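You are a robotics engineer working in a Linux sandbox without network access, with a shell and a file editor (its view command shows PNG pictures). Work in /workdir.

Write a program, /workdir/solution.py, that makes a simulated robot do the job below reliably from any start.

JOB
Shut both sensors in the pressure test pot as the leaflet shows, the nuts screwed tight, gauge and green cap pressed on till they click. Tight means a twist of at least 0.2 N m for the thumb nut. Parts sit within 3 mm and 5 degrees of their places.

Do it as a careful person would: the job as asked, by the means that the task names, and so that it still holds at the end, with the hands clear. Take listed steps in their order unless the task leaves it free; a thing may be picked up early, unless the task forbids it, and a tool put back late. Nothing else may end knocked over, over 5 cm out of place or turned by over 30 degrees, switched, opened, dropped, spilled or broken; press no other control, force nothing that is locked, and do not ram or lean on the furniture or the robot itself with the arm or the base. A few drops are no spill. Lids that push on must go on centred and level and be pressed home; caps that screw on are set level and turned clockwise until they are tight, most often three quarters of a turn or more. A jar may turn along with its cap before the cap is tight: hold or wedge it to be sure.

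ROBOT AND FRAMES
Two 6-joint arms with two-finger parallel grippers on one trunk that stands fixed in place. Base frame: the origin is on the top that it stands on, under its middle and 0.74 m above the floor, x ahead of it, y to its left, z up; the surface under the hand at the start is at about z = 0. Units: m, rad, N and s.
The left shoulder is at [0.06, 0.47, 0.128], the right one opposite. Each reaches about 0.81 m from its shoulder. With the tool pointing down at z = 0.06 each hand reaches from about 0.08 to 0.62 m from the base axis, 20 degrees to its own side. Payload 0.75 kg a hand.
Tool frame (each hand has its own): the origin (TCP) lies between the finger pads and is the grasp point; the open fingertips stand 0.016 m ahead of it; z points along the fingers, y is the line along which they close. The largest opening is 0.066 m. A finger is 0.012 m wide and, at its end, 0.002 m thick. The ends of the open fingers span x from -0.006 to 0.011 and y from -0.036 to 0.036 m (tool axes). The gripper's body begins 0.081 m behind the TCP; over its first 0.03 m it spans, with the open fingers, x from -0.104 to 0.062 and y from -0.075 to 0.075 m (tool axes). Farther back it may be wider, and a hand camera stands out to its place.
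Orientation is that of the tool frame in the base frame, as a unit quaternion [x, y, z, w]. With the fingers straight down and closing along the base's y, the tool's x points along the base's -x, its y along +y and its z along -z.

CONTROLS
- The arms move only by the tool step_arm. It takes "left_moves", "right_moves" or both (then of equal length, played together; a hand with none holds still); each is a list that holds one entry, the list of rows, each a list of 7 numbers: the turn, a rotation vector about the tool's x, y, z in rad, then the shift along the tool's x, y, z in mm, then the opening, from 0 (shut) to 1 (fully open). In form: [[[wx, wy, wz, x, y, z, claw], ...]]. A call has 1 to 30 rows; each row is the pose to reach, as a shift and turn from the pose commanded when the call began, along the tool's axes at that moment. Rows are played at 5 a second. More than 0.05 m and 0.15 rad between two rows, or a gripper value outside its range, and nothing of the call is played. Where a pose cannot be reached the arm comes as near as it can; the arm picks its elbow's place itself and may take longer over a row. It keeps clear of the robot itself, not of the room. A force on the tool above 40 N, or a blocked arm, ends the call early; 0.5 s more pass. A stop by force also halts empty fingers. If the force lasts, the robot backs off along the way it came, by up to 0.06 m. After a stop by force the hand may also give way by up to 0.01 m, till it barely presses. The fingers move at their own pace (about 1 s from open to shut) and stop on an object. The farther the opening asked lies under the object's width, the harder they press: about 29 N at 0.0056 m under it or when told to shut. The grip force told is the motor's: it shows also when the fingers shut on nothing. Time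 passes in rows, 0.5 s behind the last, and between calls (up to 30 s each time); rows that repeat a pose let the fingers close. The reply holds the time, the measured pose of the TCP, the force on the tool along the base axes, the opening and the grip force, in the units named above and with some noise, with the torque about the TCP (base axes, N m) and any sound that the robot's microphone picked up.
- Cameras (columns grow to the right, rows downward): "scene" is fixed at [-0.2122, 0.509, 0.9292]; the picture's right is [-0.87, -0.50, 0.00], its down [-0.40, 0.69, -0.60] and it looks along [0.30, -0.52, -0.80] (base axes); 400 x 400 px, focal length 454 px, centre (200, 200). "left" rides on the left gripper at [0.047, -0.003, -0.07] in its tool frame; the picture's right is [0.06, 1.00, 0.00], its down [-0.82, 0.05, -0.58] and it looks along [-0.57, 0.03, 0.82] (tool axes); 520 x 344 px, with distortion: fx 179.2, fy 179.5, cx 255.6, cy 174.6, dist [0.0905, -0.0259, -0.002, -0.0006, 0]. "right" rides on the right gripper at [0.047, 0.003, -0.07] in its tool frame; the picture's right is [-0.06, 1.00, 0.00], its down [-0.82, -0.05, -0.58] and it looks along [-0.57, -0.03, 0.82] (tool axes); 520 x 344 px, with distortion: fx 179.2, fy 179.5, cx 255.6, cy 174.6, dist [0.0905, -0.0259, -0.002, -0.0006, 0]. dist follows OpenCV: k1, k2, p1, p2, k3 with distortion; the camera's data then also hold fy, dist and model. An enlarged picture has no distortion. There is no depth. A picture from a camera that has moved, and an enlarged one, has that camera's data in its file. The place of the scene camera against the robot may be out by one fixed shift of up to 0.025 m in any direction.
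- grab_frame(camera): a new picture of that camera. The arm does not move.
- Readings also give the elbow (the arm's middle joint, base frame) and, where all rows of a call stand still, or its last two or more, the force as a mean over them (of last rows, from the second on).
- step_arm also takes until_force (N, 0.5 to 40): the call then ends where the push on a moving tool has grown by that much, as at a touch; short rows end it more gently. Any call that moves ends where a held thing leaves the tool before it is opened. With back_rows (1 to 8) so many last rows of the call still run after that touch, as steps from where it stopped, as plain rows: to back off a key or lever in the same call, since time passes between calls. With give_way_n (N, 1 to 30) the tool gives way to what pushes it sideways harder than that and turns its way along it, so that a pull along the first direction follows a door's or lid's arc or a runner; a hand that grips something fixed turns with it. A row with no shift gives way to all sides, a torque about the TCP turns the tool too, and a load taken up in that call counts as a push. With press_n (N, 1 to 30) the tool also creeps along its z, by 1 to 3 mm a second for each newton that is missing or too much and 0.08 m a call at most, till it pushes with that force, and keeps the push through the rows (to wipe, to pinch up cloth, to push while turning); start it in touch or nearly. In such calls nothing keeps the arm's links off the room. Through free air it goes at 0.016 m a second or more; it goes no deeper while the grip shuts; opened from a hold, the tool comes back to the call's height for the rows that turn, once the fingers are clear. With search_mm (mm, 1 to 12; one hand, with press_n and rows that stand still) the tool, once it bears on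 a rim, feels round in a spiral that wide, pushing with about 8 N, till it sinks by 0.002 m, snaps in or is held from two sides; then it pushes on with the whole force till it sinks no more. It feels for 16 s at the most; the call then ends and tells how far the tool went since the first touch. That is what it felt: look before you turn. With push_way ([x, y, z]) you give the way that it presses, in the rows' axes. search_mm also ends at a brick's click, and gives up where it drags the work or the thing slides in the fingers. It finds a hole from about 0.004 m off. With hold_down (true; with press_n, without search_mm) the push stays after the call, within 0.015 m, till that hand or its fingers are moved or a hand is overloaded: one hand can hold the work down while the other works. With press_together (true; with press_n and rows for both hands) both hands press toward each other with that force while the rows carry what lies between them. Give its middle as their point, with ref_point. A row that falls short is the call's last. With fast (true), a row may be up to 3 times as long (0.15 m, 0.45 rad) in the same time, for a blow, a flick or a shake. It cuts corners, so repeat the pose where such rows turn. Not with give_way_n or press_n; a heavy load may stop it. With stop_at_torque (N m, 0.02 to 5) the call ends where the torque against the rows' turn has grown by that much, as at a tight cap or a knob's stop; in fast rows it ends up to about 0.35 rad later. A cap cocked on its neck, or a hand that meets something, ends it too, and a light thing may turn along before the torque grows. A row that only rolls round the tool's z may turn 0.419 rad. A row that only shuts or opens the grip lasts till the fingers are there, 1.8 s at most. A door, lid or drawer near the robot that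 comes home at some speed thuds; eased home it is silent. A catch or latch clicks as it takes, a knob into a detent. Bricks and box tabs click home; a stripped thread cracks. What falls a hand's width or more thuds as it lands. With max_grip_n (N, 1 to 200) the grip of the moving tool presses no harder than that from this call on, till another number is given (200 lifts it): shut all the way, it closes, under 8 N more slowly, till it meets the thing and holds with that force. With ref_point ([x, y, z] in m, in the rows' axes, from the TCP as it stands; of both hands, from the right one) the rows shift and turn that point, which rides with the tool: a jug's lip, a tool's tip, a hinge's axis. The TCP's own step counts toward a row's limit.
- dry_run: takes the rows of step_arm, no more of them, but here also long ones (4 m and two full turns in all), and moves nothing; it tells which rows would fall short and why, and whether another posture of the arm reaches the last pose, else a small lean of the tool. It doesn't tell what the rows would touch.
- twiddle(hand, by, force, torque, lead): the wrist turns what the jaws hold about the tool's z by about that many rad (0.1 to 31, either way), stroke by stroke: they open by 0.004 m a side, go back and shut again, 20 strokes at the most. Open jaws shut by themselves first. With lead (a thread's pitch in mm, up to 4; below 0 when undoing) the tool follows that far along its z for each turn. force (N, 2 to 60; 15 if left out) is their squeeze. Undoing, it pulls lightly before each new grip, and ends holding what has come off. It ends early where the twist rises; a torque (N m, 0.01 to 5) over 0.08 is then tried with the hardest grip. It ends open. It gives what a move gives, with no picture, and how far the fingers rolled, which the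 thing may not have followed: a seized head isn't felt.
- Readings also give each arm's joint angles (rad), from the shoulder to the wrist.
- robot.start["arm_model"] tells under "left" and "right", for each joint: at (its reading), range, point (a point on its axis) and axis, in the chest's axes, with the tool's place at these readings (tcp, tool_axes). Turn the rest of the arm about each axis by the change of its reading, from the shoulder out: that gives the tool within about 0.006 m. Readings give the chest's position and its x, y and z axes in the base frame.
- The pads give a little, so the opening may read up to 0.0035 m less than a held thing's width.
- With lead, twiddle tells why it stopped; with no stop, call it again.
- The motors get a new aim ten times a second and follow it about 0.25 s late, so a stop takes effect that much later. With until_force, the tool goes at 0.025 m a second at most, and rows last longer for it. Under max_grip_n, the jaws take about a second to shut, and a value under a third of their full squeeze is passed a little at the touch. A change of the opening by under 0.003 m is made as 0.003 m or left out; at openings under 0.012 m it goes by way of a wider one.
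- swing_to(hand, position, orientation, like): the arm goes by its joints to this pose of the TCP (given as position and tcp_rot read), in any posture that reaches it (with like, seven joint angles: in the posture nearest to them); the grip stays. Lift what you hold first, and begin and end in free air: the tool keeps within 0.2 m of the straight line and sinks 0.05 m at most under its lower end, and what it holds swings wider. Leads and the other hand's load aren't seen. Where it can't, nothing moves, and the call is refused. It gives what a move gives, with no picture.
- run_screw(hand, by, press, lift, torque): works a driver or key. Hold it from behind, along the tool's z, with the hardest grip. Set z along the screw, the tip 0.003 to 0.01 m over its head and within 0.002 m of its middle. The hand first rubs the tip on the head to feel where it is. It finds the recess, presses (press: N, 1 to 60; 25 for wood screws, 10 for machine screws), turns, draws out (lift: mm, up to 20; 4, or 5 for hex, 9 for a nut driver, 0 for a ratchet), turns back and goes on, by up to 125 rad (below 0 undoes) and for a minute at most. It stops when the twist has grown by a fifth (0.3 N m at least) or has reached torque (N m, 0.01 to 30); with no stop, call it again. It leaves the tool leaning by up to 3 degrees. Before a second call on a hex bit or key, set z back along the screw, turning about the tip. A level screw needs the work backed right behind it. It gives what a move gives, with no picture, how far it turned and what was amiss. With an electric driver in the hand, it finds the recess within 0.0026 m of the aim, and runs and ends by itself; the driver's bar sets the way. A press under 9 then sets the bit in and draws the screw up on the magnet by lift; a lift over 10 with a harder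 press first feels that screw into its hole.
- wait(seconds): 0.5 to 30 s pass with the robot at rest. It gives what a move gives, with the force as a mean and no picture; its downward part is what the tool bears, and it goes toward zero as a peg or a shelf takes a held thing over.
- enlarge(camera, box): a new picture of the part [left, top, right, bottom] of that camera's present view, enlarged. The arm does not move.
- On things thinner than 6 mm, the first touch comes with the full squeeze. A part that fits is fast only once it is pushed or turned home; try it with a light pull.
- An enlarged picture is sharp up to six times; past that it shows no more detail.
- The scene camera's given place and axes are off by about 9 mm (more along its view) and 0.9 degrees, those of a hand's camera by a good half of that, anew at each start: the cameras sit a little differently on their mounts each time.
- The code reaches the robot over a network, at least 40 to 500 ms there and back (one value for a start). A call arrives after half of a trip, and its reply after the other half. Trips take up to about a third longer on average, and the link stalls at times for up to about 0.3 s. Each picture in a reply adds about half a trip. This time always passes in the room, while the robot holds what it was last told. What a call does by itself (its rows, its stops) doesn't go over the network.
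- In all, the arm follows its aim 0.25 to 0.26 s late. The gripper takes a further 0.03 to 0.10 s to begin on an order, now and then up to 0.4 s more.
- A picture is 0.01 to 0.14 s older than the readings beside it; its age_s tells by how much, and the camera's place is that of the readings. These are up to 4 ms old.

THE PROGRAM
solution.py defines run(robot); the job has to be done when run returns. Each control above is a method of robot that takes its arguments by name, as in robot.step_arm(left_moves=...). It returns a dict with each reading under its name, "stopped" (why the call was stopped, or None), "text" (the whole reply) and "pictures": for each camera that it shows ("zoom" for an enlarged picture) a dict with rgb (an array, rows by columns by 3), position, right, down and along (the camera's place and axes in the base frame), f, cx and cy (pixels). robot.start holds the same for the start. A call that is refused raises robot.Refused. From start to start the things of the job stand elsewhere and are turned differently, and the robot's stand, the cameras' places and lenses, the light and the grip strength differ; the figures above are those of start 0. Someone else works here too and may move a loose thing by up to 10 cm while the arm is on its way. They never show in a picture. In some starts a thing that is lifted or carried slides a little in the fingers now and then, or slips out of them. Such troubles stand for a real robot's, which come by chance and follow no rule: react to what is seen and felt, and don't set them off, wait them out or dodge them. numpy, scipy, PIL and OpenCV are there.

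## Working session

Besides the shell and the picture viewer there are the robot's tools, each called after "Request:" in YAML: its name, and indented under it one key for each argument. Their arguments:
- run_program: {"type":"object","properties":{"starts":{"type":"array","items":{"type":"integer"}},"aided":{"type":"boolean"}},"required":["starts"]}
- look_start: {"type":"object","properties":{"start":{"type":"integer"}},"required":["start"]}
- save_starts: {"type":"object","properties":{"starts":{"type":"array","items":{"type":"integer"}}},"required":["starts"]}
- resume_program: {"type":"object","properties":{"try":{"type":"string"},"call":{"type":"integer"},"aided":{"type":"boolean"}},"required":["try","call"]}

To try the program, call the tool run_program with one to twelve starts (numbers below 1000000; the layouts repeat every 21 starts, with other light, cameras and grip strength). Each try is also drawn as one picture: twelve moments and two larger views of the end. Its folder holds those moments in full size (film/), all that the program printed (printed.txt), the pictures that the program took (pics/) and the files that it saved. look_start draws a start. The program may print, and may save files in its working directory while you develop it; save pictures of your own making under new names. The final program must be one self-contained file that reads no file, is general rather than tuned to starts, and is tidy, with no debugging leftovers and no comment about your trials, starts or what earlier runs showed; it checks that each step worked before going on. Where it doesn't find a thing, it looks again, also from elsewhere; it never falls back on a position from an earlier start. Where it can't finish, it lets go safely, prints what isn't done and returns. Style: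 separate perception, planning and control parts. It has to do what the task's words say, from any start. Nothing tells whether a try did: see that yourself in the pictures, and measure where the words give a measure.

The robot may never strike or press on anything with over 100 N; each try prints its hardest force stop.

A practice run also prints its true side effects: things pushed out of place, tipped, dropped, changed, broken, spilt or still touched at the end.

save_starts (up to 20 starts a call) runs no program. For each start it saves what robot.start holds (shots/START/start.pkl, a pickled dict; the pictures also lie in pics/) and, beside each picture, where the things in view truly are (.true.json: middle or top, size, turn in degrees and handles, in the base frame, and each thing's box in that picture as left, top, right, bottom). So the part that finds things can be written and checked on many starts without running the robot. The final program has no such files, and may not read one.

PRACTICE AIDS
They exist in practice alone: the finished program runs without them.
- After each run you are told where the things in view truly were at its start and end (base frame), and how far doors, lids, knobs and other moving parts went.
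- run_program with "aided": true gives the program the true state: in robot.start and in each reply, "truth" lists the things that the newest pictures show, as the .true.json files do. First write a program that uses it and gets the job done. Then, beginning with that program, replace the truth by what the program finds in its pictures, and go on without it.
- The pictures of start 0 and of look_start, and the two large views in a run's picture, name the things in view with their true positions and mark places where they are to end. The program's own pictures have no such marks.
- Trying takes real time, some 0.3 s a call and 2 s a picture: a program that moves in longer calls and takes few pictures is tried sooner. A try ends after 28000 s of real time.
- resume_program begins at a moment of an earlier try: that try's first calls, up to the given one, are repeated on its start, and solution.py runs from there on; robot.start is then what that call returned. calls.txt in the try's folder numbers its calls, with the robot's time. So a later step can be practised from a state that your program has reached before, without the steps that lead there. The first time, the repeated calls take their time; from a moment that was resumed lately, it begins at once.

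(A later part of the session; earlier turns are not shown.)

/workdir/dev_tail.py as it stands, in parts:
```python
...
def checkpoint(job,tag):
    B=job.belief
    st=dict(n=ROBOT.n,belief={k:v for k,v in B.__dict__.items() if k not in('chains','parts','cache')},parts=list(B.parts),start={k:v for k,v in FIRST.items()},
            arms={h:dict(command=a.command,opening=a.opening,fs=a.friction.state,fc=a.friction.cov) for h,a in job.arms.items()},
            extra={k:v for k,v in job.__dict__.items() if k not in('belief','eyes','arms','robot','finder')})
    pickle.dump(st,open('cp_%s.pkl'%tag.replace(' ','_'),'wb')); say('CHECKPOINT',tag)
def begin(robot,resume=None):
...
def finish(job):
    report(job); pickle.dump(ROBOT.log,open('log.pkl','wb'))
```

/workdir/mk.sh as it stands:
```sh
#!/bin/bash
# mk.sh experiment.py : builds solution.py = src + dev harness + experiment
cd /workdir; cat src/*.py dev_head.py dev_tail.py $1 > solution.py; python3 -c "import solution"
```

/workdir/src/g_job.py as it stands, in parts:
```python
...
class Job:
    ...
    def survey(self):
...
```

```bash
cd /workdir; cut -c1-250 runs/034_start0/printed.txt | grep -v " look " | grep -v " fwd " | grep -v inspect | sed 's/truth.*(. nut/(nut/' | awk '/total/{t=$3;next}{print $0,t;t=""}' | head -70
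```

```text
[140] pick nut 1 right at [ 223.15 -367.87   18.14] lean 15 q [ 0.4  -0.1   2.49  0.21  0.98  0.43] 
[151] held: width 23.9 vs plan [ 2.67 -0.83  0.33 -0.07  1.24  0.09] sd [0.37 0.47 4.47 0.13 0.15 0.51] 
[160] peck 0 [0.06 0.17 5.83] rim 9.0 F [5.6, 7.1, 2.6] 
[162] on tip q7 1.726 w 23.9 F [5.6, 7.1, 2.6] T [-0.26, 0.03, 0.04] g 29.1 tcp [  4.69  66.62 144.17] None [] 
[164]    gap 6.12 sd 0.21 z 126.71 lid 107.65 (nut', [0.272, -0.022, 0.134], -135.0, 0)] 
[166]    gap 6.13 sd 0.19 z 126.70 lid 107.62 (nut', [0.272, -0.022, 0.134], -135.0, 0)] 
[166] sweep -2.7 2.7 
[178]    gap 5.16 sd 0.13 z 125.75 lid 107.63 (nut', [0.272, -0.024, 0.134], -67.0, 0)] 0.86
[185]    gap 4.27 sd 0.13 z 124.85 lid 107.62 (nut', [0.273, -0.024, 0.133], -19.0, 0)] 1.71
[192]    gap 3.38 sd 0.14 z 123.97 lid 107.61 (nut', [0.273, -0.024, 0.132], 29.0, 0)] 2.57
[200]    gap 2.52 sd 0.14 z 123.09 lid 107.60 (nut', [0.273, -0.024, 0.131], 80.0, 0)] 3.43
[207]    gap 1.63 sd 0.14 z 122.21 lid 107.60 (nut', [0.273, -0.024, 0.13], 132.0, 0)] 4.29
[214]    gap 0.85 sd 0.14 z 121.45 lid 107.62 (nut', [0.277, -0.026, 0.129], -155.0, 0)] 5.14
[222]    gap 0.32 sd 0.16 z 120.91 lid 107.61 (nut', [0.277, -0.026, 0.129], 26.0, 0)] 5.69
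[224] CHECKPOINT nut 1 
[225] pick nut 2 right at [ 169.76 -369.8    18.26] lean 15 q [ 0.71 -0.21  2.61  0.06  1.    0.03] 
[236] held: width 23.1 vs plan [ 1.53  0.03 -0.13  0.1  -0.07 -0.51] sd [0.33 0.42 4.47 0.13 0.15 0.51] 
[248] peck 0 [-0.51 -0.9   5.79] rim 9.0 F [0.5, 2.7, 1.5] 
[250] on tip q7 2.229 w 22.4 F [0.5, 2.7, 1.5] T [0.08, 0.03, -0.04] g 29.0 tcp [-47.78 -27.52 144.91] None [] 
[252]    gap 5.93 sd 0.26 z 126.77 lid 107.69 (nut', [0.185, 0.029, 0.134], -173.0, 0)] 
[254]    gap 5.99 sd 0.24 z 126.83 lid 107.69 (nut', [0.185, 0.029, 0.134], -173.0, 0)] 
[254] sweep 0.0 2.7 
[266]    gap 5.59 sd 0.13 z 126.43 lid 107.69 (nut', [0.183, 0.028, 0.134], 33.0, 0)] 0.43
[271]    gap 5.16 sd 0.13 z 126.00 lid 107.70 (nut', [0.183, 0.028, 0.134], -120.0, 0)] 0.86
[276]    gap 4.73 sd 0.13 z 125.58 lid 107.71 (nut', [0.183, 0.028, 0.133], 82.0, 0)] 1.28
[283]    gap 4.34 sd 0.13 z 125.19 lid 107.72 (nut', [0.183, 0.029, 0.133], -56.0, 0)] 1.71
[288]    gap 3.89 sd 0.13 z 124.75 lid 107.73 (nut', [0.184, 0.03, 0.132], 152.0, 0)] 2.14
[294]    gap 3.49 sd 0.13 z 124.35 lid 107.74 (nut', [0.184, 0.03, 0.132], -5.0, 0)] 2.56
[301]    gap 3.02 sd 0.13 z 123.89 lid 107.75 (nut', [0.183, 0.033, 0.131], -146.0, 0)] 2.99
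[306]    gap 2.63 sd 0.13 z 123.50 lid 107.76 (nut', [0.184, 0.033, 0.131], 62.0, 0)] 3.42
[314]    gap 2.17 sd 0.14 z 123.04 lid 107.77 (nut', [0.184, 0.034, 0.131], -100.0, 0)] 3.85
[320]    gap 1.26 sd 0.24 z 122.13 lid 107.77 (nut', [0.183, 0.038, 0.13], 124.0, 0)] 4.27
[325]    gap 0.97 sd 0.30 z 121.84 lid 107.77 (nut', [0.183, 0.038, 0.13], -29.0, 0)] 4.70
[330]    gap 1.00 sd 0.15 z 121.87 lid 107.77 (nut', [0.183, 0.038, 0.129], 174.0, 0)] 5.13
[332] CHECKPOINT nut 2 
[333] pick nut 3 right at [ 294.63 -352.93   19.15] lean 0 q [ 0.45 -0.05  2.39  0.05  0.8   1.17] 
[344] held: width 23.9 vs plan [-4.06 -3.16  0.83  0.51 -0.38 -0.76] sd [0.44 0.42 3.53 0.19 0.2  0.47] 
[353] peck 0 [-0.03 -0.2   6.78] rim 9.0 F [0.2, -0.3, 2.2] 
[355] on tip q7 2.003 w 24.4 F [0.2, -0.3, 2.2] T [-0.22, 0.16, 0.04] g 29.1 tcp [ 55.92 -28.94 147.72] None [] 
[357]    gap 6.02 sd 0.20 z 127.19 lid 107.79 (nut', [0.169, -0.069, 0.134], -82.0, 0)] 
[359]    gap 6.02 sd 0.18 z 127.19 lid 107.79 (nut', [0.169, -0.069, 0.134], -82.0, 0)] 
[359] sweep -2.7 2.7 
[369]    gap 5.18 sd 0.12 z 126.34 lid 107.79 (nut', [0.169, -0.069, 0.134], -28.0, 0)] 0.86
[376]    gap 4.36 sd 0.12 z 125.53 lid 107.79 (nut', [0.169, -0.069, 0.133], 32.0, 0)] 1.72
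[387]    gap 3.47 sd 0.12 z 124.64 lid 107.79 (nut', [0.169, -0.069, 0.132], 81.0, 0)] 2.57
[394]    gap 2.58 sd 0.12 z 123.75 lid 107.79 (nut', [0.169, -0.069, 0.131], 128.0, 0)] 3.43
[401]    gap 1.69 sd 0.12 z 122.86 lid 107.79 (nut', [0.169, -0.069, 0.13], 170.0, 0)] 4.29
[408]    gap 0.85 sd 0.12 z 122.02 lid 107.79 (nut', [0.169, -0.069, 0.129], -140.0, 0)] 5.15
[415]    gap 0.24 sd 0.13 z 121.41 lid 107.79 (nut', [0.168, -0.068, 0.129], 21.0, 0)] 5.69
[417] CHECKPOINT nut 3 
[424] hard q7 1.492 w 23.9 F [-3.7, -7.6, -2.4] T [0.4, -0.06, 0.06] g 29.0 tcp [  0.68  61.04 137.26] None [] 
[425]    gap 0.42 sd 0.05 z 121.33 lid 107.81 (nut', [0.267, -0.029, 0.128], -153.0, 0)] 
[427] step 0 q7 1.573 w 23.9 F [2.3, 5.9, 0.6] T [-0.31, 0.13, 0.05] g 28.9 tcp [  0.71  61.07 137.25] None [] 
[428]    gap 0.40 sd 0.05 z 121.32 lid 107.81 (nut', [0.267, -0.029, 0.128], -157.0, 0)] 
[430] step 1 q7 1.653 w 23.9 F [1.0, 5.5, 1.2] T [-0.32, 0.15, 0.11] g 29.0 tcp [  0.62  61.07 137.25] None [] 
[431]    gap 0.39 sd 0.05 z 121.31 lid 107.81 (nut', [0.267, -0.029, 0.128], -162.0, 0)] 
[433] step 2 q7 1.730 w 23.9 F [1.4, 5.8, 0.3] T [-0.28, 0.16, 0.11] g 29.3 tcp [  0.6   61.16 137.28] None [] 
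[434]    gap 0.38 sd 0.05 z 121.30 lid 107.82 (nut', [0.267, -0.029, 0.128], -166.0, 0)] 
[436] step 3 q7 1.808 w 23.7 F [1.7, 5.5, 0.4] T [-0.14, 0.13, 0.06] g 28.9 tcp [  0.91  61.63 137.16] None [] 
[437]    gap 0.36 sd 0.05 z 121.29 lid 107.82 (nut', [0.267, -0.029, 0.128], -166.0, 0)] 
[439] step 4 q7 1.897 w 22.9 F [0.1, 2.4, 0.2] T [-0.23, 0.07, -0.08] g 29.1 tcp [  1.23  61.53 137.38] None [] 
[440]    gap 0.35 sd 0.04 z 121.28 lid 107.82 (nut', [0.267, -0.03, 0.128], -166.0, 0)] 
[442] step 5 q7 1.973 w 22.4 F [0.1, 3.3, 0.2] T [-0.22, 0.12, -0.01] g 28.7 tcp [  0.8   61.18 137.35] None [] 
[443]    gap 0.34 sd 0.04 z 121.28 lid 107.82 (nut', [0.267, -0.03, 0.128], -166.0, 0)] 
[445] step 6 q7 2.052 w 22.1 F [-1.7, -2.7, 0.6] T [0.15, -0.03, 0.04] g 29.1 tcp [  0.88  61.17 137.43] None [] 
[446]    gap 0.34 sd 0.04 z 121.27 lid 107.83 (nut', [0.267, -0.03, 0.128], -167.0, 0)] 
[448] step 7 q7 2.129 w 22.1 F [-2.5, -3.4, 0.6] T [0.21, -0.22, 0.09] g 29.7 tcp [  0.88  61.16 137.49] None [] 
[449]    gap 0.33 sd 0.04 z 121.27 lid 107.83 (nut', [0.267, -0.03, 0.128], -170.0, 0)] 
[451] step 8 q7 2.206 w 22.1 F [-1.9, -3.3, -0.7] T [0.21, -0.21, 0.12] g 28.8 tcp [  0.87  61.28 137.5 ] None [] 
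[452]    gap 0.32 sd 0.04 z 121.26 lid 107.83 (nut', [0.267, -0.03, 0.128], -174.0, 0)] 
```

```bash
cd /workdir; cut -c1-250 runs/034_start0/printed.txt | grep -v " look " | grep -v inspect | sed 's/truth.*(.base/(base/; s/(. lid.*(. nut/(nut/' | awk '/^\[4[5-9][0-9]\]|^\[50|STOPP/' | cut -c1-190 | head -70; grep " fwd " runs/034_start0/printed.txt | cut -c1-130 | tail -16
```

```text
[451] step 8 q7 2.206 w 22.1 F [-1.9, -3.3, -0.7] T [0.21, -0.21, 0.12] g 28.8 tcp [  0.87  61.28 137.5 ] None []
[452]    gap 0.32 sd 0.04 z 121.26 lid 107.83 (base', [0.191, -0.018, 0.065], -99.0, 0), (nut', [0.267, -0.03, 0.128], -174.0, 0)]
[454] step 9 q7 2.288 w 22.1 F [1.3, 3.0, 0.2] T [-0.15, 0.05, 0.16] g 29.1 tcp [  0.73  61.24 137.49] None []
[455]    gap 0.31 sd 0.04 z 121.26 lid 107.83 (base', [0.191, -0.018, 0.065], -99.0, 0), (nut', [0.267, -0.03, 0.128], -178.0, 0)]
[456] open q7 2.293 w 33.3 F [-1.2, 0.7, -0.7] T [-0.02, 0.03, -0.01] g 0.0 tcp [  0.71  61.33 137.59] None []
[457]    gap 0.31 sd 0.04 z 121.25 lid 107.83 (base', [0.191, -0.018, 0.065], -99.0, 0), (nut', [0.267, -0.03, 0.128], -178.0, 0)]
  [458] STOPPED the grip shut on nothing
[458] {'stopped': 'the grip shut on nothing', 't': 911.2, 'fingers rolled': 0.82, 'strokes': 2}
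[459]    gap 1.54 sd 0.88 z 122.48 lid 107.83 (base', [0.199, -0.022, 0.065], -98.0, 0), (nut', [0.275, -0.033, 0.128], 179.0, 0)]
[471] hard q7 1.494 w 22.4 F [-1.6, 4.2, 1.0] T [-0.3, -0.01, 0.08] g 29.0 tcp [-53.63 -34.04 140.91] None []
[472]    gap 0.83 sd 0.77 z 121.81 lid 107.84 (base', [0.198, -0.022, 0.065], -98.0, 0), (nut', [0.19, 0.033, 0.129], 10.0, 0)]
[474] step 0 q7 1.576 w 22.4 F [-1.1, 1.6, -0.4] T [-0.1, -0.04, 0.07] g 28.5 tcp [-53.69 -33.95 140.83] None []
[475]    gap 0.78 sd 0.57 z 121.76 lid 107.85 (base', [0.198, -0.022, 0.065], -98.0, 0), (nut', [0.19, 0.033, 0.129], 5.0, 0)]
[477] step 1 q7 1.656 w 22.1 F [-0.4, 0.5, -0.1] T [-0.07, -0.02, 0.05] g 28.8 tcp [-53.76 -33.93 140.83] None []
[478]    gap 0.78 sd 0.47 z 121.76 lid 107.85 (base', [0.198, -0.022, 0.065], -98.0, 0), (nut', [0.19, 0.033, 0.129], 1.0, 0)]
[480] step 2 q7 1.738 w 22.1 F [0.3, 5.4, 0.2] T [-0.27, 0.1, 0.02] g 29.0 tcp [-53.88 -33.93 140.92] None []
[481]    gap 0.74 sd 0.41 z 121.72 lid 107.85 (base', [0.198, -0.022, 0.065], -98.0, 0), (nut', [0.19, 0.033, 0.129], -4.0, 0)]
[483] step 3 q7 1.815 w 22.1 F [-2.1, -2.5, 0.2] T [0.05, -0.09, 0.03] g 28.7 tcp [-54.02 -33.82 140.83] None []
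[484]    gap 0.77 sd 0.37 z 121.75 lid 107.86 (base', [0.198, -0.022, 0.065], -98.0, 0), (nut', [0.19, 0.033, 0.129], -8.0, 0)]
[486] step 4 q7 1.895 w 22.1 F [-0.2, 0.6, 0.4] T [-0.08, -0.02, 0.05] g 29.2 tcp [-54.   -33.81 140.8 ] None []
[487]    gap 0.83 sd 0.34 z 121.81 lid 107.86 (base', [0.198, -0.022, 0.065], -98.0, 0), (nut', [0.19, 0.033, 0.129], -13.0, 0)]
[489] step 5 q7 1.976 w 22.1 F [-0.4, 7.8, 0.3] T [-0.23, -0.03, 0.06] g 29.6 tcp [-54.14 -33.73 140.79] None []
[490]    gap 0.84 sd 0.32 z 121.83 lid 107.86 (base', [0.198, -0.022, 0.065], -98.0, 0), (nut', [0.19, 0.033, 0.129], -17.0, 0)]
[492] step 6 q7 2.051 w 22.1 F [1.8, 12.3, 3.7] T [-0.35, 0.06, 0.05] g 28.9 tcp [-54.23 -33.55 140.91] None []
[493]    gap 0.92 sd 0.30 z 121.91 lid 107.86 (base', [0.198, -0.022, 0.065], -98.0, 0), (nut', [0.19, 0.033, 0.129], -21.0, 0)]
[495] step 7 q7 2.136 w 22.1 F [-0.4, 1.0, 0.5] T [0.16, 0.1, 0.02] g 29.4 tcp [-54.23 -33.54 140.92] None []
[496]    gap 0.99 sd 0.28 z 121.98 lid 107.86 (base', [0.198, -0.023, 0.065], -98.0, 0), (nut', [0.19, 0.033, 0.129], -26.0, 0)]
[498] step 8 q7 2.213 w 22.1 F [0.3, 6.1, 0.4] T [-0.21, 0.0, 0.05] g 28.7 tcp [-54.29 -33.44 140.91] None []
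[499]    gap 1.03 sd 0.27 z 122.02 lid 107.86 (base', [0.198, -0.023, 0.065], -98.0, 0), (nut', [0.19, 0.033, 0.129], -31.0, 0)]
[501] step 9 q7 2.295 w 22.1 F [0.1, 7.2, 0.5] T [-0.26, 0.11, 0.07] g 28.7 tcp [-54.35 -33.33 140.9 ] None []
[502]    gap 1.04 sd 0.26 z 122.03 lid 107.87 (base', [0.198, -0.023, 0.065], -98.0, 0), (nut', [0.19, 0.033, 0.129], -35.0, 0)]
[503] open q7 2.297 w 33.3 F [0.5, 0.9, -1.0] T [0.2, -0.04, 0.01] g 0.0 tcp [-53.55 -31.69 140.9 ] None []
[504]    gap 0.96 sd 0.25 z 121.95 lid 107.87 (base', [0.198, -0.023, 0.065], -98.0, 0), (nut', [0.19, 0.033, 0.129], -35.0, 0)]
  [505] STOPPED the arm has no room for the strokes
[505] {'stopped': 'the arm has no room for the strokes', 't': 1022.8, 'fingers rolled': 0.384, 'strokes': 4}
[506]    gap 0.97 sd 0.24 z 121.97 lid 107.87 (base', [0.198, -0.022, 0.065], -98.0, 0), (nut', [0.19, 0.033, 0.129], -54.0, 0)]
[281] fwd q7 2.680 w 22.9 F [-1.0, -1.4, 0.5] T [0.03, 0.01, 0.05] g 10.0 tcp [-52.32 -31.05 143.45] None []
[286] fwd q7 2.684 w 24.2 F [0.2, -0.5, -0.9] T [0.06, 0.05, 0.02] g 11.0 tcp [-52.35 -31.31 141.97] None []
[292] fwd q7 2.688 w 23.1 F [-0.8, -2.3, 0.4] T [-0.3, 0.11, 0.06] g 9.7 tcp [-53.2  -31.72 143.6 ] None []
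[299] fwd q7 2.682 w 22.6 F [1.3, 2.2, 3.9] T [-0.14, 0.07, 0.04] g 11.2 tcp [-52.55 -31.03 143.38] None []
[304] fwd q7 2.690 w 24.2 F [-0.9, -1.8, -0.7] T [-0.09, 0.03, 0.07] g 9.6 tcp [-52.84 -31.67 140.88] None []
[312] fwd q7 2.693 w 22.6 F [0.6, -0.4, 0.7] T [-0.02, 0.08, 0.07] g 10.5 tcp [-52.96 -31.67 141.57] None []
[318] fwd q7 2.684 w 22.6 F [1.3, 7.0, 7.4] T [-0.27, -0.02, 0.06] g 9.6 tcp [-52.54 -31.28 141.29] None []
[323] fwd q7 2.684 w 24.2 F [-1.4, -1.9, -0.6] T [0.08, 0.09, 0.01] g 11.5 tcp [-53.88 -32.16 138.66] None []
[328] fwd q7 2.689 w 23.1 F [-0.9, -0.2, -0.1] T [-0.18, 0.04, 0.04] g 9.7 tcp [-53.79 -32.31 139.97] None []
[367] fwd q7 2.688 w 24.2 F [-0.3, -1.0, 0.9] T [0.09, 0.03, 0.02] g 10.6 tcp [ 53.69 -31.38 144.87] None []
[374] fwd q7 2.693 w 22.6 F [2.3, 5.9, 2.2] T [-0.25, 0.15, 0.07] g 10.0 tcp [ 53.33 -31.8  144.68] None []
[385] fwd q7 2.693 w 22.9 F [-1.5, -3.3, -0.5] T [0.04, -0.09, 0.05] g 10.3 tcp [ 54.   -31.85 144.57] None []
[392] fwd q7 2.698 w 22.9 F [1.5, 5.6, 6.1] T [-0.27, 0.13, 0.03] g 11.3 tcp [ 53.42 -31.79 142.99] None []
[399] fwd q7 2.688 w 22.6 F [1.2, 3.6, 3.0] T [-0.27, 0.15, 0.04] g 10.2 tcp [ 53.61 -31.86 140.67] None []
[406] fwd q7 2.683 w 23.1 F [-1.0, -1.7, 0.4] T [-0.09, -0.06, 0.01] g 10.5 tcp [ 53.97 -31.64 140.99] None []
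[413] fwd q7 0.730 w 23.4 F [-0.6, 0.6, 0.7] T [-0.17, 0.14, 0.01] g 10.4 tcp [ 54.2  -33.42 138.34] None []
```

```bash
cd /workdir
cat > x.py <<'E'
def run(robot):
    t0=time.time(); job=begin(robot); B=job.belief
    try:
        job.survey(); checkpoint(job,'survey')
    except Exception: traceback.print_exc(file=__import__('sys').stdout)
    print('wall',t0%10000,time.time()%10000, os.cpu_count())
    finish(job)
E
./mk.sh x.py
```

```text
(no output)
```

Request:
run_program:
  starts: [1,3,7,8,12,15]
  aided: true

```text
start 1: the program ran to its end; ended at 42 s after 20 calls; force stops 0; side effects: none; picture: runs/035_start1/film.png
truly, at the start (base frame, m): test pot base middle [0.245, 0.006, 0.065], turned -83.0 degrees; lower seal middle [0.053, 0.201, 0.012], turned -75.0 degrees; sensor cradle middle [0.075, 0.338, 0.01], turned -101.0 degrees; finished sensor middle [0.042, -0.1, 0.038], turned -93.0 degrees; finished sensor middle [0.076, -0.101, 0.038], turned -93.0 degrees; clear barrel middle [0.21, 0.342, 0.045], turned -108.0 degrees; upper seal middle [0.263, 0.182, 0.004], turned -71.0 degrees; pot lid middle [0.204, -0.187, 0.018], turned -97.0 degrees; thumb nut middle [0.137, -0.305, 0.008], turned -90.0 degrees; thumb nut middle [0.318, -0.346, 0.008], turned -89.0 degrees; thumb nut middle [0.362, -0.225, 0.008], turned -57.0 degrees; pressure gauge middle [0.056, -0.177, 0.027], turned -93.0 degrees; inlet cap middle [0.19, -0.373, 0.007], turned -116.0 degrees; leaflet middle [0.524, 0.061, 0.133], turned -105.0 degrees; sensor holder middle [0.058, -0.131, 0.008], turned -93.0 degrees; seal rest middle [0.053, 0.201, 0.005], turned -75.0 degrees
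truly, at the end (base frame, m): test pot base middle [0.245, 0.006, 0.065], turned -83.0 degrees; lower seal middle [0.053, 0.201, 0.012], turned -75.0 degrees; sensor cradle middle [0.075, 0.338, 0.01], turned -101.0 degrees; finished sensor middle [0.042, -0.1, 0.038], turned -93.0 degrees; finished sensor middle [0.076, -0.101, 0.038], turned -93.0 degrees; clear barrel middle [0.21, 0.342, 0.045], turned -108.0 degrees; upper seal middle [0.263, 0.182, 0.004], turned -71.0 degrees; pot lid middle [0.204, -0.187, 0.018], turned -97.0 degrees; thumb nut middle [0.137, -0.305, 0.008], turned -90.0 degrees; thumb nut middle [0.318, -0.346, 0.008], turned -89.0 degrees; thumb nut middle [0.362, -0.225, 0.008], turned -57.0 degrees; pressure gauge middle [0.056, -0.177, 0.027], turned -93.0 degrees; inlet cap middle [0.19, -0.373, 0.007], turned -116.0 degrees; sensor holder middle [0.058, -0.131, 0.008], turned -93.0 degrees; seal rest middle [0.053, 0.201, 0.005], turned -75.0 degrees; leaflet middle [0.524, 0.061, 0.133], turned -105.0 degrees
[6] stock left ['base', 'lid', 'barrel', 'upper seal', 'lower seal', 'sensor 2', 'cradle', 'nut 1', 'nut 2', 'nut 3', 'cap']
[8] stock left ['holder', 'barrel', 'upper seal', 'lower seal', 'sensor 1', 'sensor 2', 'cradle', 'gauge', 'nut 1', 'nut 2', 'nut 3', 'cap']
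[10] stock left ['base', 'barrel', 'upper seal', 'lower seal', 'sensor 1', 'cradle']
[12] stock left ['base', 'lid', 'upper seal', 'nut 1', 'nut 2', 'nut 3', 'cap']
[14] stock right ['base', 'holder', 'lid', 'barrel', 'upper seal', 'lower seal', 'cradle', 'gauge', 'nut 1', 'nut 2', 'nut 3', 'cap']
[16] stock right ['base', 'holder', 'lid', 'barrel', 'upper seal', 'lower seal', 'sensor 1', 'sensor 2', 'cradle', 'gauge', 'nut 1', 'nut 3']
[18] stock right ['base', 'holder', 'lid', 'upper seal', 'lower seal', 'sensor 1', 'sensor 2', 'gauge', 'nut 1', 'nut 3', 'cap']
[20] stock right ['base', 'holder', 'lid', 'barrel', 'upper seal', 'lower seal', 'sensor 1', 'sensor 2', 'cradle']
[20] CHECKPOINT survey
wall 7047.212120056152 7077.64235830307 2
  base [ 6.2 -4.8  0.1]  lower seal [ 7.7 -1.6 -0.2]  cradle [ 9.5 -1.6  0. ]  sensor 1 [ 5.2 -2.   0.2]  sensor 2 [ 5.2 -2.8  0.4]  barrel [10.1 -3.2  0.1]  upper seal [ 8.3 -4.5 -0.7]  lid [ 4.  -3.7  0.2]  nut 1 [ 3.3 -2.9  0.1]  nut 2 [ 2.8 -4.7 -0.1]  nut 3 [ 3.9 -5.3 -0.2]  gauge [ 4.1 -2.2 -0.1]  cap [ 2.7 -4.4 -0.2]  leaflet [-2.4  0.4  0. ]  holder [ 4.2 -2.   0.1]
   left [ 0.81  0.9  -2.56 -1.79 -0.39  0.84 -0.   -0.13  0.84  0.06  0.55  0.  ] cam [-0.22 -1.9   1.12  0.7   2.14 -1.  ] fr [ 0.41 -1.74  2.07  2.97 -2.77  0.77] [1.06 0.96 0.82 1.   0.95 1.27]
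   right [ 0.79  0.03 -0.04 -3.42 -1.14  0.87 -0.    0.03 -0.01  0.08 -0.07  0.  ] cam [ 0.09 -0.23  0.32 -4.84 -3.14  1.22] fr [ 1.3  -3.61  2.11  0.72 -3.41  1.85] [0.97 0.99 0.91 1.   1.08 0.89]

start 3: the program ran to its end; ended at 41 s after 20 calls; force stops 0; side effects: none; picture: runs/035_start3/film.png
truly, at the start (base frame, m): test pot base middle [0.186, -0.009, 0.065], turned -88.0 degrees; lower seal middle [0.055, 0.149, 0.012], turned -97.0 degrees; sensor cradle middle [0.045, 0.322, 0.01], turned -110.0 degrees; finished sensor middle [0.049, -0.171, 0.038], turned -103.0 degrees; finished sensor middle [0.083, -0.179, 0.038], turned -103.0 degrees; clear barrel middle [0.221, 0.368, 0.045], turned -116.0 degrees; upper seal middle [0.286, 0.189, 0.004], turned -112.0 degrees; pot lid middle [0.209, -0.203, 0.018], turned -80.0 degrees; thumb nut middle [0.135, -0.343, 0.008], turned -100.0 degrees; thumb nut middle [0.186, -0.368, 0.008], turned -99.0 degrees; thumb nut middle [0.288, -0.345, 0.008], turned -81.0 degrees; pressure gauge middle [0.049, -0.249, 0.027], turned -103.0 degrees; safety goggles middle [0.6, 0.54, 0.037], turned -76.0 degrees; sensor holder middle [0.059, -0.204, 0.008], turned -103.0 degrees; leaflet middle [0.531, -0.084, 0.133], turned -83.0 degrees
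truly, at the end (base frame, m): test pot base middle [0.186, -0.009, 0.065], turned -88.0 degrees; lower seal middle [0.055, 0.149, 0.012], turned -97.0 degrees; sensor cradle middle [0.045, 0.322, 0.01], turned -110.0 degrees; finished sensor middle [0.049, -0.171, 0.038], turned -103.0 degrees; finished sensor middle [0.083, -0.179, 0.038], turned -103.0 degrees; clear barrel middle [0.221, 0.368, 0.045], turned -116.0 degrees; upper seal middle [0.286, 0.189, 0.004], turned -112.0 degrees; pot lid middle [0.209, -0.203, 0.018], turned -80.0 degrees; thumb nut middle [0.135, -0.343, 0.008], turned -100.0 degrees; thumb nut middle [0.186, -0.368, 0.008], turned -99.0 degrees; pressure gauge middle [0.049, -0.249, 0.027], turned -103.0 degrees; seal rest middle [0.055, 0.149, 0.005], turned -97.0 degrees; sensor holder middle [0.059, -0.204, 0.008], turned -103.0 degrees; leaflet middle [0.531, -0.084, 0.133], turned -83.0 degrees
[6] stock left ['base', 'lid', 'barrel', 'upper seal', 'lower seal', 'sensor 2', 'cradle', 'gauge', 'nut 1', 'nut 2', 'nut 3']
[8] stock left ['base', 'holder', 'lid', 'barrel', 'upper seal', 'lower seal', 'sensor 1', 'sensor 2', 'cradle', 'gauge', 'nut 1', 'nut 2', 'nut 3']
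[10] stock left ['base', 'barrel', 'upper seal', 'lower seal', 'cradle']
[12] stock left ['base', 'lid', 'upper seal', 'nut 1', 'nut 2', 'nut 3']
[14] stock right ['base', 'lid', 'barrel', 'upper seal', 'lower seal', 'sensor 1', 'cradle', 'gauge', 'nut 1', 'nut 2', 'nut 3']
[16] stock right ['base', 'holder', 'lid', 'barrel', 'upper seal', 'lower seal', 'sensor 2', 'cradle', 'gauge', 'nut 1', 'cap']
[18] stock right ['base', 'holder', 'lid', 'upper seal', 'lower seal', 'sensor 1', 'sensor 2', 'gauge', 'nut 1', 'nut 2', 'cap']
[20] stock right ['base', 'lid', 'barrel', 'upper seal', 'lower seal']
[20] CHECKPOINT survey
wall 7047.180930376053 7076.062192440033 2
  base [-0.2 -1.   0.1]  lower seal [-1.6 -1.5 -0.2]  cradle [-2.1 -0.2  0.2]  sensor 1 [ 0.9 -2.7  0.2]  sensor 2 [ 0.1 -2.7  0.3]  barrel [-1.4 -0.2  0.5]  upper seal [-0.3 -0.1 -0.6]  lid [ 0.8 -1.8  0. ]  nut 1 [ 1.8 -3.3 -0.2]  nut 2 [ 2.  -3.7  0.1]  nut 3 [ 2.3 -3.5  0.1]  gauge [ 0.2 -3.4 -0.1]  holder [ 0.4 -2.9 -0.1]  leaflet [-2.4 -0.5  0. ]  cap [ 1.4 -4.2 -0.1]
   left [ 0.66  0.42 -0.09 -3.05  0.71  1.54  0.   -0.01 -0.   -0.09 -0.27 -0.  ] cam [ 0.07  0.41 -0.25 -0.16  3.93  4.21] fr [-0.67 -4.21  2.74  1.66 -4.07 -1.37] [0.94 0.83 1.02 0.99 1.05 1.04]
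   right [ 2.56  0.73 -0.42 -6.44 -0.6   2.09  0.    0.09 -0.12 -0.04 -0.17  0.  ] cam [ 0.51 -0.28 -0.36 -0.68  0.4   1.87] fr [ 0.92 -3.45  0.24  0.84 -0.58 -0.41] [0.93 0.96 0.82 0.96 0.86 1.08]

start 7: the program ran to its end; ended at 46 s after 20 calls; force stops 0; side effects: none; picture: runs/035_start7/film.png
truly, at the start (base frame, m): test pot base middle [0.208, 0.049, 0.065], turned -81.0 degrees; lower seal middle [0.017, 0.129, 0.012], turned -85.0 degrees; sensor cradle middle [0.105, 0.297, 0.01], turned -89.0 degrees; finished sensor middle [0.031, -0.136, 0.038], turned -104.0 degrees; finished sensor middle [0.064, -0.144, 0.038], turned -104.0 degrees; clear barrel middle [0.302, 0.385, 0.045], turned -68.0 degrees; upper seal middle [0.236, 0.215, 0.004], turned -101.0 degrees; pot lid middle [0.214, -0.151, 0.018], turned -72.0 degrees; thumb nut middle [0.141, -0.312, 0.008], turned -119.0 degrees; thumb nut middle [0.19, -0.322, 0.008], turned -111.0 degrees; thumb nut middle [0.251, -0.319, 0.008], turned -105.0 degrees; pressure gauge middle [0.029, -0.213, 0.027], turned -104.0 degrees; inlet cap middle [0.013, -0.29, 0.007], turned -91.0 degrees; safety goggles middle [0.6, 0.59, 0.037], turned -76.0 degrees; sensor holder middle [0.04, -0.169, 0.008], turned -104.0 degrees; leaflet middle [0.521, 0.067, 0.133], turned -71.0 degrees
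truly, at the end (base frame, m): test pot base middle [0.208, 0.049, 0.065], turned -81.0 degrees; lower seal middle [0.017, 0.129, 0.012], turned -85.0 degrees; sensor cradle middle [0.105, 0.297, 0.01], turned -89.0 degrees; finished sensor middle [0.031, -0.136, 0.038], turned -104.0 degrees; finished sensor middle [0.064, -0.144, 0.038], turned -104.0 degrees; clear barrel middle [0.302, 0.385, 0.045], turned -68.0 degrees; upper seal middle [0.236, 0.215, 0.004], turned -101.0 degrees; pot lid middle [0.214, -0.151, 0.018], turned -72.0 degrees; thumb nut middle [0.141, -0.312, 0.008], turned -119.0 degrees; pressure gauge middle [0.029, -0.213, 0.027], turned -104.0 degrees; inlet cap middle [0.013, -0.29, 0.007], turned -91.0 degrees; seal rest middle [0.017, 0.129, 0.005], turned -85.0 degrees; sensor holder middle [0.04, -0.169, 0.008], turned -104.0 degrees; leaflet middle [0.521, 0.067, 0.133], turned -71.0 degrees
[6] stock left ['base', 'lid', 'upper seal', 'lower seal', 'cradle', 'nut 1', 'nut 2', 'nut 3']
[8] stock left ['upper seal', 'sensor 1', 'sensor 2', 'cradle', 'gauge', 'nut 1', 'nut 2', 'nut 3']
[10] stock left ['upper seal', 'lower seal', 'sensor 1', 'cradle']
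[12] stock left ['base', 'holder', 'lid', 'lower seal', 'nut 1', 'nut 2', 'nut 3']
[14] stock right ['base', 'barrel', 'gauge', 'cap']
[16] stock right ['base', 'holder', 'lid', 'barrel', 'upper seal', 'lower seal', 'sensor 1', 'sensor 2', 'nut 1', 'nut 2', 'nut 3', 'cap']
[18] stock right ['base', 'holder', 'lid', 'sensor 1', 'sensor 2', 'gauge', 'nut 1', 'nut 2', 'cap']
[20] stock right ['base', 'lid', 'barrel', 'upper seal', 'lower seal']
[20] CHECKPOINT survey
wall 7066.071198940277 7092.423152446747 2
  base [-0.9 -1.9  0.5]  lower seal [ 0.5 -0.  -0.3]  cradle [ 2.2  0.6 -0.1]  sensor 1 [-2.2 -1.6  0.3]  sensor 2 [-2.6 -1.6  0.1]  barrel [0.5 3.5 0. ]  upper seal [ 0.8 -0.5 -1.2]  lid [-1.7 -1.9  0.1]  nut 1 [-2.1 -2.2  0.2]  nut 2 [-2.6 -2.3 -0.1]  nut 3 [-2.5 -2.2 -0.1]  gauge [-2.6 -1.9  0.3]  cap [-1.4 -1.8 -0.2]  holder [-2.3 -1.2  0.2]  leaflet [-1.8 -0.5  0. ]
   left [ 1.58  1.13 -2.45 -5.38  1.58  1.05  0.   -0.02  0.68  0.27  0.41  0.  ] cam [ 0.16 -1.28  0.89  7.43 -0.2  -2.07] fr [-0.67 -0.49  0.44  3.91 -4.1  -2.04] [1.07 1.18 0.95 1.02 0.91 1.11]
   right [-0.24 -0.84  0.59  0.07  0.52 -3.97 -0.    0.3   0.02 -0.01 -0.28 -0.  ] cam [ 0.32  0.09  0.41 -2.77  4.18 -1.44] fr [-1.42 -1.21  0.86  2.18 -2.18 -0.45] [1.01 0.94 0.83 0.98 1.1  1.06]

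start 8: the program ran to its end; ended at 39 s after 20 calls; force stops 0; side effects: none; picture: runs/035_start8/film.png
truly, at the start (base frame, m): test pot base middle [0.173, 0.003, 0.065], turned 104.0 degrees; lower seal middle [0.266, -0.205, 0.012], turned 79.0 degrees; sensor cradle middle [0.246, -0.338, 0.01], turned 102.0 degrees; finished sensor middle [0.295, 0.179, 0.038], turned 75.0 degrees; finished sensor middle [0.262, 0.188, 0.038], turned 75.0 degrees; clear barrel middle [0.11, -0.324, 0.045], turned 128.0 degrees; upper seal middle [0.075, -0.161, 0.004], turned 91.0 degrees; pot lid middle [0.004, 0.19, 0.018], turned 93.0 degrees; thumb nut middle [0.188, 0.235, 0.008], turned 127.0 degrees; thumb nut middle [-0.08, 0.313, 0.008], turned 113.0 degrees; pressure gauge middle [0.298, 0.257, 0.027], turned 75.0 degrees; inlet cap middle [0.27, 0.325, 0.007], turned 96.0 degrees; sensor holder middle [0.286, 0.212, 0.008], turned 75.0 degrees; seal rest middle [0.266, -0.205, 0.005], turned 79.0 degrees
truly, at the end (base frame, m): test pot base middle [0.173, 0.003, 0.065], turned 104.0 degrees; lower seal middle [0.266, -0.205, 0.012], turned 79.0 degrees; sensor cradle middle [0.246, -0.338, 0.01], turned 102.0 degrees; finished sensor middle [0.295, 0.179, 0.038], turned 75.0 degrees; finished sensor middle [0.262, 0.188, 0.038], turned 75.0 degrees; clear barrel middle [0.11, -0.324, 0.045], turned 128.0 degrees; upper seal middle [0.075, -0.161, 0.004], turned 91.0 degrees; pot lid middle [0.004, 0.19, 0.018], turned 93.0 degrees; thumb nut middle [0.188, 0.235, 0.008], turned 127.0 degrees; thumb nut middle [0.152, 0.303, 0.008], turned 70.0 degrees; thumb nut middle [-0.08, 0.313, 0.008], turned 113.0 degrees; pressure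 gauge middle [0.298, 0.257, 0.027], turned 75.0 degrees; inlet cap middle [0.27, 0.325, 0.007], turned 96.0 degrees; seal rest middle [0.266, -0.205, 0.005], turned 79.0 degrees; sensor holder middle [0.286, 0.212, 0.008], turned 75.0 degrees; leaflet middle [-0.211, -0.092, 0.133], turned 84.0 degrees
[6] stock left ['base', 'holder', 'lid', 'barrel', 'upper seal', 'lower seal', 'sensor 1', 'sensor 2', 'cradle', 'nut 1', 'nut 3', 'cap']
[8] stock left ['base', 'holder', 'lid', 'barrel', 'upper seal', 'lower seal', 'sensor 1', 'sensor 2', 'cradle', 'gauge', 'nut 1', 'nut 2', 'nut 3', 'cap']
[10] stock left ['base', 'holder', 'lid', 'sensor 1', 'sensor 2', 'gauge', 'nut 1', 'nut 3']
[12] stock left ['base', 'holder', 'barrel', 'upper seal', 'lower seal', 'sensor 1', 'cradle']
[14] stock right ['base', 'holder', 'lid', 'upper seal', 'lower seal', 'sensor 1', 'sensor 2', 'cradle', 'gauge', 'nut 1', 'nut 3', 'cap']
[16] stock right ['base', 'barrel', 'upper seal', 'lower seal', 'sensor 1', 'sensor 2', 'cradle', 'gauge', 'nut 1', 'nut 2', 'nut 3']
[18] stock right ['base', 'lid', 'barrel', 'upper seal', 'lower seal', 'cradle']
[20] stock right ['base', 'holder', 'lower seal', 'sensor 1', 'sensor 2', 'gauge', 'nut 1', 'nut 3', 'cap']
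[20] CHECKPOINT survey
wall 7045.612684965134 7074.639577150345 2
  base [-2.6 -2.1  0.2]  lower seal [-3.8 -2.4 -0.2]  cradle [-5.1 -2.9 -0.3]  sensor 1 [-1.2 -2.7  0.4]  sensor 2 [-0.9 -2.9  0.4]  barrel [-4.8 -2.   0.2]  upper seal [-4.6 -1.  -0.6]  lid [-0.8 -0.5  0.2]  nut 1 [-0.8 -2.3 -0. ]  nut 2 [ 0.1  0.7 -0.1]  gauge [ 0.2 -3.  -0.1]  cap [ 0.5 -2.8 -0.2]  holder [-0.3 -2.4  0.4]  nut 3 [ 0.  -1.  -0.2]  leaflet [ 1.9 -0.3  0. ]
   left [-1.41 -0.9   0.57  4.94  0.23  0.82  0.    0.39 -0.22  0.16 -0.14 -0.  ] cam [ 0.41  0.34 -0.73  1.98  7.13 -3.12] fr [-1.38  2.51 -3.6   0.51  1.03  1.69] [0.93 0.98 1.03 0.95 0.97 0.86]
   right [-0.51 -0.15  0.17 -0.54  2.47 -2.4  -0.    0.19 -0.06  0.14 -0.3   0.  ] cam [ 0.08 -0.12 -0.29 -0.82 -0.52 -1.34] fr [-0.3  -1.34  1.66  3.69 -3.72 -3.3 ] [1.12 1.02 1.02 1.08 0.97 1.03]

start 12: the program ran to its end; ended at 41 s after 20 calls; force stops 0; side effects: none; picture: runs/035_start12/film.png
truly, at the start (base frame, m): test pot base middle [0.169, -0.006, 0.065], turned 84.0 degrees; lower seal middle [0.27, -0.204, 0.012], turned 95.0 degrees; sensor cradle middle [0.23, -0.368, 0.01], turned 98.0 degrees; finished sensor middle [0.284, 0.172, 0.038], turned 101.0 degrees; finished sensor middle [0.251, 0.165, 0.038], turned 101.0 degrees; clear barrel middle [0.089, -0.306, 0.045], turned 68.0 degrees; upper seal middle [0.063, -0.183, 0.004], turned 100.0 degrees; pot lid middle [0.099, 0.208, 0.018], turned 103.0 degrees; thumb nut middle [0.129, 0.369, 0.008], turned 74.0 degrees; thumb nut middle [0.082, 0.338, 0.008], turned 100.0 degrees; thumb nut middle [-0.029, 0.258, 0.008], turned 109.0 degrees; pressure gauge middle [0.252, 0.243, 0.027], turned 101.0 degrees; inlet cap middle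 [0.246, 0.345, 0.007], turned 80.0 degrees; seal rest middle [0.27, -0.204, 0.005], turned 95.0 degrees; sensor holder middle [0.261, 0.198, 0.008], turned 101.0 degrees
truly, at the end (base frame, m): test pot base middle [0.169, -0.006, 0.065], turned 84.0 degrees; lower seal middle [0.27, -0.204, 0.012], turned 95.0 degrees; sensor cradle middle [0.23, -0.368, 0.01], turned 98.0 degrees; finished sensor middle [0.284, 0.172, 0.038], turned 101.0 degrees; finished sensor middle [0.251, 0.165, 0.038], turned 101.0 degrees; clear barrel middle [0.089, -0.306, 0.045], turned 68.0 degrees; upper seal middle [0.063, -0.183, 0.004], turned 100.0 degrees; pot lid middle [0.099, 0.208, 0.018], turned 103.0 degrees; thumb nut middle [0.129, 0.369, 0.008], turned 74.0 degrees; thumb nut middle [0.082, 0.338, 0.008], turned 100.0 degrees; thumb nut middle [-0.029, 0.258, 0.008], turned 109.0 degrees; pressure gauge middle [0.252, 0.243, 0.027], turned 101.0 degrees; inlet cap middle [0.246, 0.345, 0.007], turned 80.0 degrees; sensor holder middle [0.261, 0.198, 0.008], turned 101.0 degrees; seal rest middle [0.27, -0.204, 0.005], turned 95.0 degrees; leaflet middle [-0.219, 0.042, 0.133], turned 108.0 degrees
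[6] stock left ['base', 'holder', 'lid', 'barrel', 'upper seal', 'lower seal', 'sensor 1', 'sensor 2', 'cradle', 'gauge', 'nut 3', 'cap']
[8] stock left ['base', 'holder', 'lid', 'barrel', 'upper seal', 'lower seal', 'sensor 1', 'sensor 2', 'cradle', 'gauge', 'nut 2', 'nut 3']
[10] stock left ['base', 'holder', 'lid', 'sensor 1', 'sensor 2', 'gauge', 'nut 1', 'nut 2']
[12] stock left ['base', 'holder', 'upper seal', 'lower seal', 'sensor 1', 'sensor 2', 'cradle']
[14] stock right ['holder', 'lid', 'barrel', 'upper seal', 'lower seal', 'sensor 1', 'sensor 2', 'cradle', 'gauge', 'nut 1', 'nut 2', 'cap']
[16] stock right ['base', 'barrel', 'upper seal', 'lower seal', 'sensor 1', 'sensor 2', 'cradle', 'gauge', 'nut 1', 'nut 2', 'nut 3']
[18] stock right ['base', 'barrel', 'upper seal', 'lower seal', 'cradle']
[20] stock right ['base', 'holder', 'lid', 'lower seal', 'sensor 1', 'sensor 2', 'gauge', 'nut 1', 'cap']
[20] CHECKPOINT survey
wall 7069.380583286285 7094.938731431961 2
  base [-2.3  1.6  0.4]  lower seal [-4.3 -0.5  0. ]  cradle [-5.5 -1.  -0.1]  sensor 1 [-0.1 -1.   0.2]  sensor 2 [-0.4 -0.3  0.1]  barrel [-6.3  1.1  0.4]  upper seal [-5.2  1.4 -0.8]  lid [ 0.9  2.2 -0.2]  nut 1 [1.9 1.3 0.3]  nut 2 [1.8 1.8 0. ]  nut 3 [ 1.3  3.4 -0.1]  gauge [ 0.4  0.1 -0.3]  cap [ 1.9  0.1 -0.3]  holder [ 0.4 -0.2  0.4]  leaflet [1.8 0.4 0. ]
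   left [ 1.39 -0.35  0.51 -2.42 -1.45  0.27  0.    0.27  0.02  0.02 -0.21 -0.  ] cam [-0.09  0.2  -0.23 -0.53  7.22  6.16] fr [-1.41 -2.75  1.85  2.91 -1.04 -2.65] [1.08 0.93 0.97 1.05 0.95 1.01]
   right [-1.89 -0.3   0.16  3.12  2.53  0.07 -0.    0.22 -0.18  0.09 -0.16 -0.  ] cam [-0.01 -0.81  0.13 -3.73 -1.75 -3.57] fr [ 0.02 -3.    1.1  -1.42 -2.12  0.9 ] [1.   0.87 0.82 1.01 1.07 0.91]

start 15: the program ran to its end; ended at 43 s after 20 calls; force stops 0; side effects: none; picture: runs/035_start15/film.png
truly, at the start (base frame, m): test pot base middle [0.161, 0.018, 0.065], turned -93.0 degrees; lower seal middle [0.058, 0.204, 0.012], turned -81.0 degrees; sensor cradle middle [0.043, 0.329, 0.01], turned -68.0 degrees; finished sensor middle [0.077, -0.162, 0.038], turned -58.0 degrees; finished sensor middle [0.106, -0.145, 0.038], turned -58.0 degrees; clear barrel middle [0.213, 0.346, 0.045], turned -81.0 degrees; upper seal middle [0.252, 0.181, 0.004], turned -104.0 degrees; pot lid middle [0.296, -0.19, 0.018], turned -92.0 degrees; thumb nut middle [0.024, -0.308, 0.008], turned -82.0 degrees; thumb nut middle [0.124, -0.322, 0.008], turned -60.0 degrees; thumb nut middle [0.237, -0.362, 0.008], turned -60.0 degrees; pressure gauge middle [0.131, -0.218, 0.027], turned -58.0 degrees; inlet cap middle [0.068, -0.322, 0.007], turned -92.0 degrees; safety goggles middle [0.6, 0.54, 0.037], turned -76.0 degrees; sensor holder middle [0.107, -0.179, 0.008], turned -58.0 degrees
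truly, at the end (base frame, m): test pot base middle [0.161, 0.018, 0.065], turned -93.0 degrees; lower seal middle [0.058, 0.204, 0.012], turned -81.0 degrees; sensor cradle middle [0.043, 0.329, 0.01], turned -68.0 degrees; finished sensor middle [0.077, -0.162, 0.038], turned -58.0 degrees; finished sensor middle [0.106, -0.145, 0.038], turned -58.0 degrees; clear barrel middle [0.213, 0.346, 0.045], turned -81.0 degrees; upper seal middle [0.252, 0.181, 0.004], turned -104.0 degrees; pot lid middle [0.296, -0.19, 0.018], turned -92.0 degrees; thumb nut middle [0.024, -0.308, 0.008], turned -82.0 degrees; thumb nut middle [0.124, -0.322, 0.008], turned -60.0 degrees; thumb nut middle [0.237, -0.362, 0.008], turned -60.0 degrees; pressure gauge middle [0.131, -0.218, 0.027], turned -58.0 degrees; inlet cap middle [0.068, -0.322, 0.007], turned -92.0 degrees; sensor holder middle [0.107, -0.179, 0.008], turned -58.0 degrees; seal rest middle [0.058, 0.204, 0.005], turned -81.0 degrees; leaflet middle [0.523, -0.014, 0.133], turned -101.0 degrees
[6] stock left ['base', 'holder', 'lid', 'barrel', 'upper seal', 'lower seal', 'sensor 1', 'sensor 2', 'cradle', 'gauge', 'nut 1', 'nut 2', 'nut 3', 'cap']
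[8] stock left ['base', 'holder', 'lid', 'barrel', 'upper seal', 'lower seal', 'sensor 1', 'sensor 2', 'cradle', 'gauge', 'nut 1', 'nut 3']
[10] stock left ['base', 'lid', 'barrel', 'upper seal', 'lower seal', 'cradle']
[12] stock left ['base', 'holder', 'lid', 'upper seal', 'sensor 2', 'gauge', 'nut 2', 'nut 3']
[14] stock right ['lid', 'barrel', 'upper seal', 'lower seal', 'sensor 1', 'sensor 2', 'cradle', 'gauge', 'nut 1', 'nut 2', 'nut 3', 'cap']
[16] stock right ['base', 'holder', 'lid', 'barrel', 'upper seal', 'lower seal', 'sensor 2', 'cradle', 'gauge', 'nut 1', 'nut 2', 'cap']
[18] stock right ['base', 'holder', 'lid', 'lower seal', 'sensor 1', 'sensor 2', 'gauge', 'nut 1', 'nut 2', 'nut 3', 'cap']
[20] stock right ['base', 'lid', 'barrel', 'upper seal']
[20] CHECKPOINT survey
wall 7048.196409225464 7078.768982172012 2
  base [ 1.8 -1.5  0.3]  lower seal [ 0.8 -1.7 -0.2]  cradle [-0.5 -1.  -0.1]  sensor 1 [ 2.  -2.9  0.3]  sensor 2 [ 1.7 -1.7  0.4]  barrel [0.2 0.1 0.4]  upper seal [ 1.5 -1.4 -0.6]  lid [ 2.5 -0.9  0. ]  nut 1 [ 2.7 -2.6 -0.1]  nut 2 [ 2.9 -1.9 -0.2]  nut 3 [ 4. -2.  0.]  gauge [ 3.  -2.2 -0.2]  cap [ 3.7 -2.9 -0. ]  holder [ 2.4 -2.1  0.1]  leaflet [-1.8  0.5  0. ]
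   left [-0.8   0.15 -0.04  1.85  0.29 -0.82 -0.    0.24 -0.11 -0.05 -0.24  0.  ] cam [ 0.57  0.34  0.18 -1.16 -0.07  7.75] fr [-1.79 -1.2   1.28  2.33 -2.28  0.89] [0.99 1.02 1.   0.9  1.01 1.05]
   right [ 1.39 -0.14  0.11 -2.66 -1.73 -3.63  0.    0.14 -0.1   0.03 -0.28  0.  ] cam [ 0.01 -0.36 -0.29  3.76 -3.2  -1.95] fr [-0.11 -4.43  1.79  1.75 -2.98  0.82] [1.01 0.99 0.94 0.9  1.08 0.94]
```

```bash
cd /workdir; ls runs | tail -6; grep -h wall runs/035*/printed.txt runs/03[6-9]*/printed.txt runs/04*/printed.txt 2>/dev/null
```

```text
035_start1
035_start12
035_start15
035_start3
035_start7
035_start8
wall 7047.212120056152 7077.64235830307 2
wall 7069.380583286285 7094.938731431961 2
wall 7048.196409225464 7078.768982172012 2
wall 7047.180930376053 7076.062192440033 2
wall 7066.071198940277 7092.423152446747 2
wall 7045.612684965134 7074.639577150345 2
```

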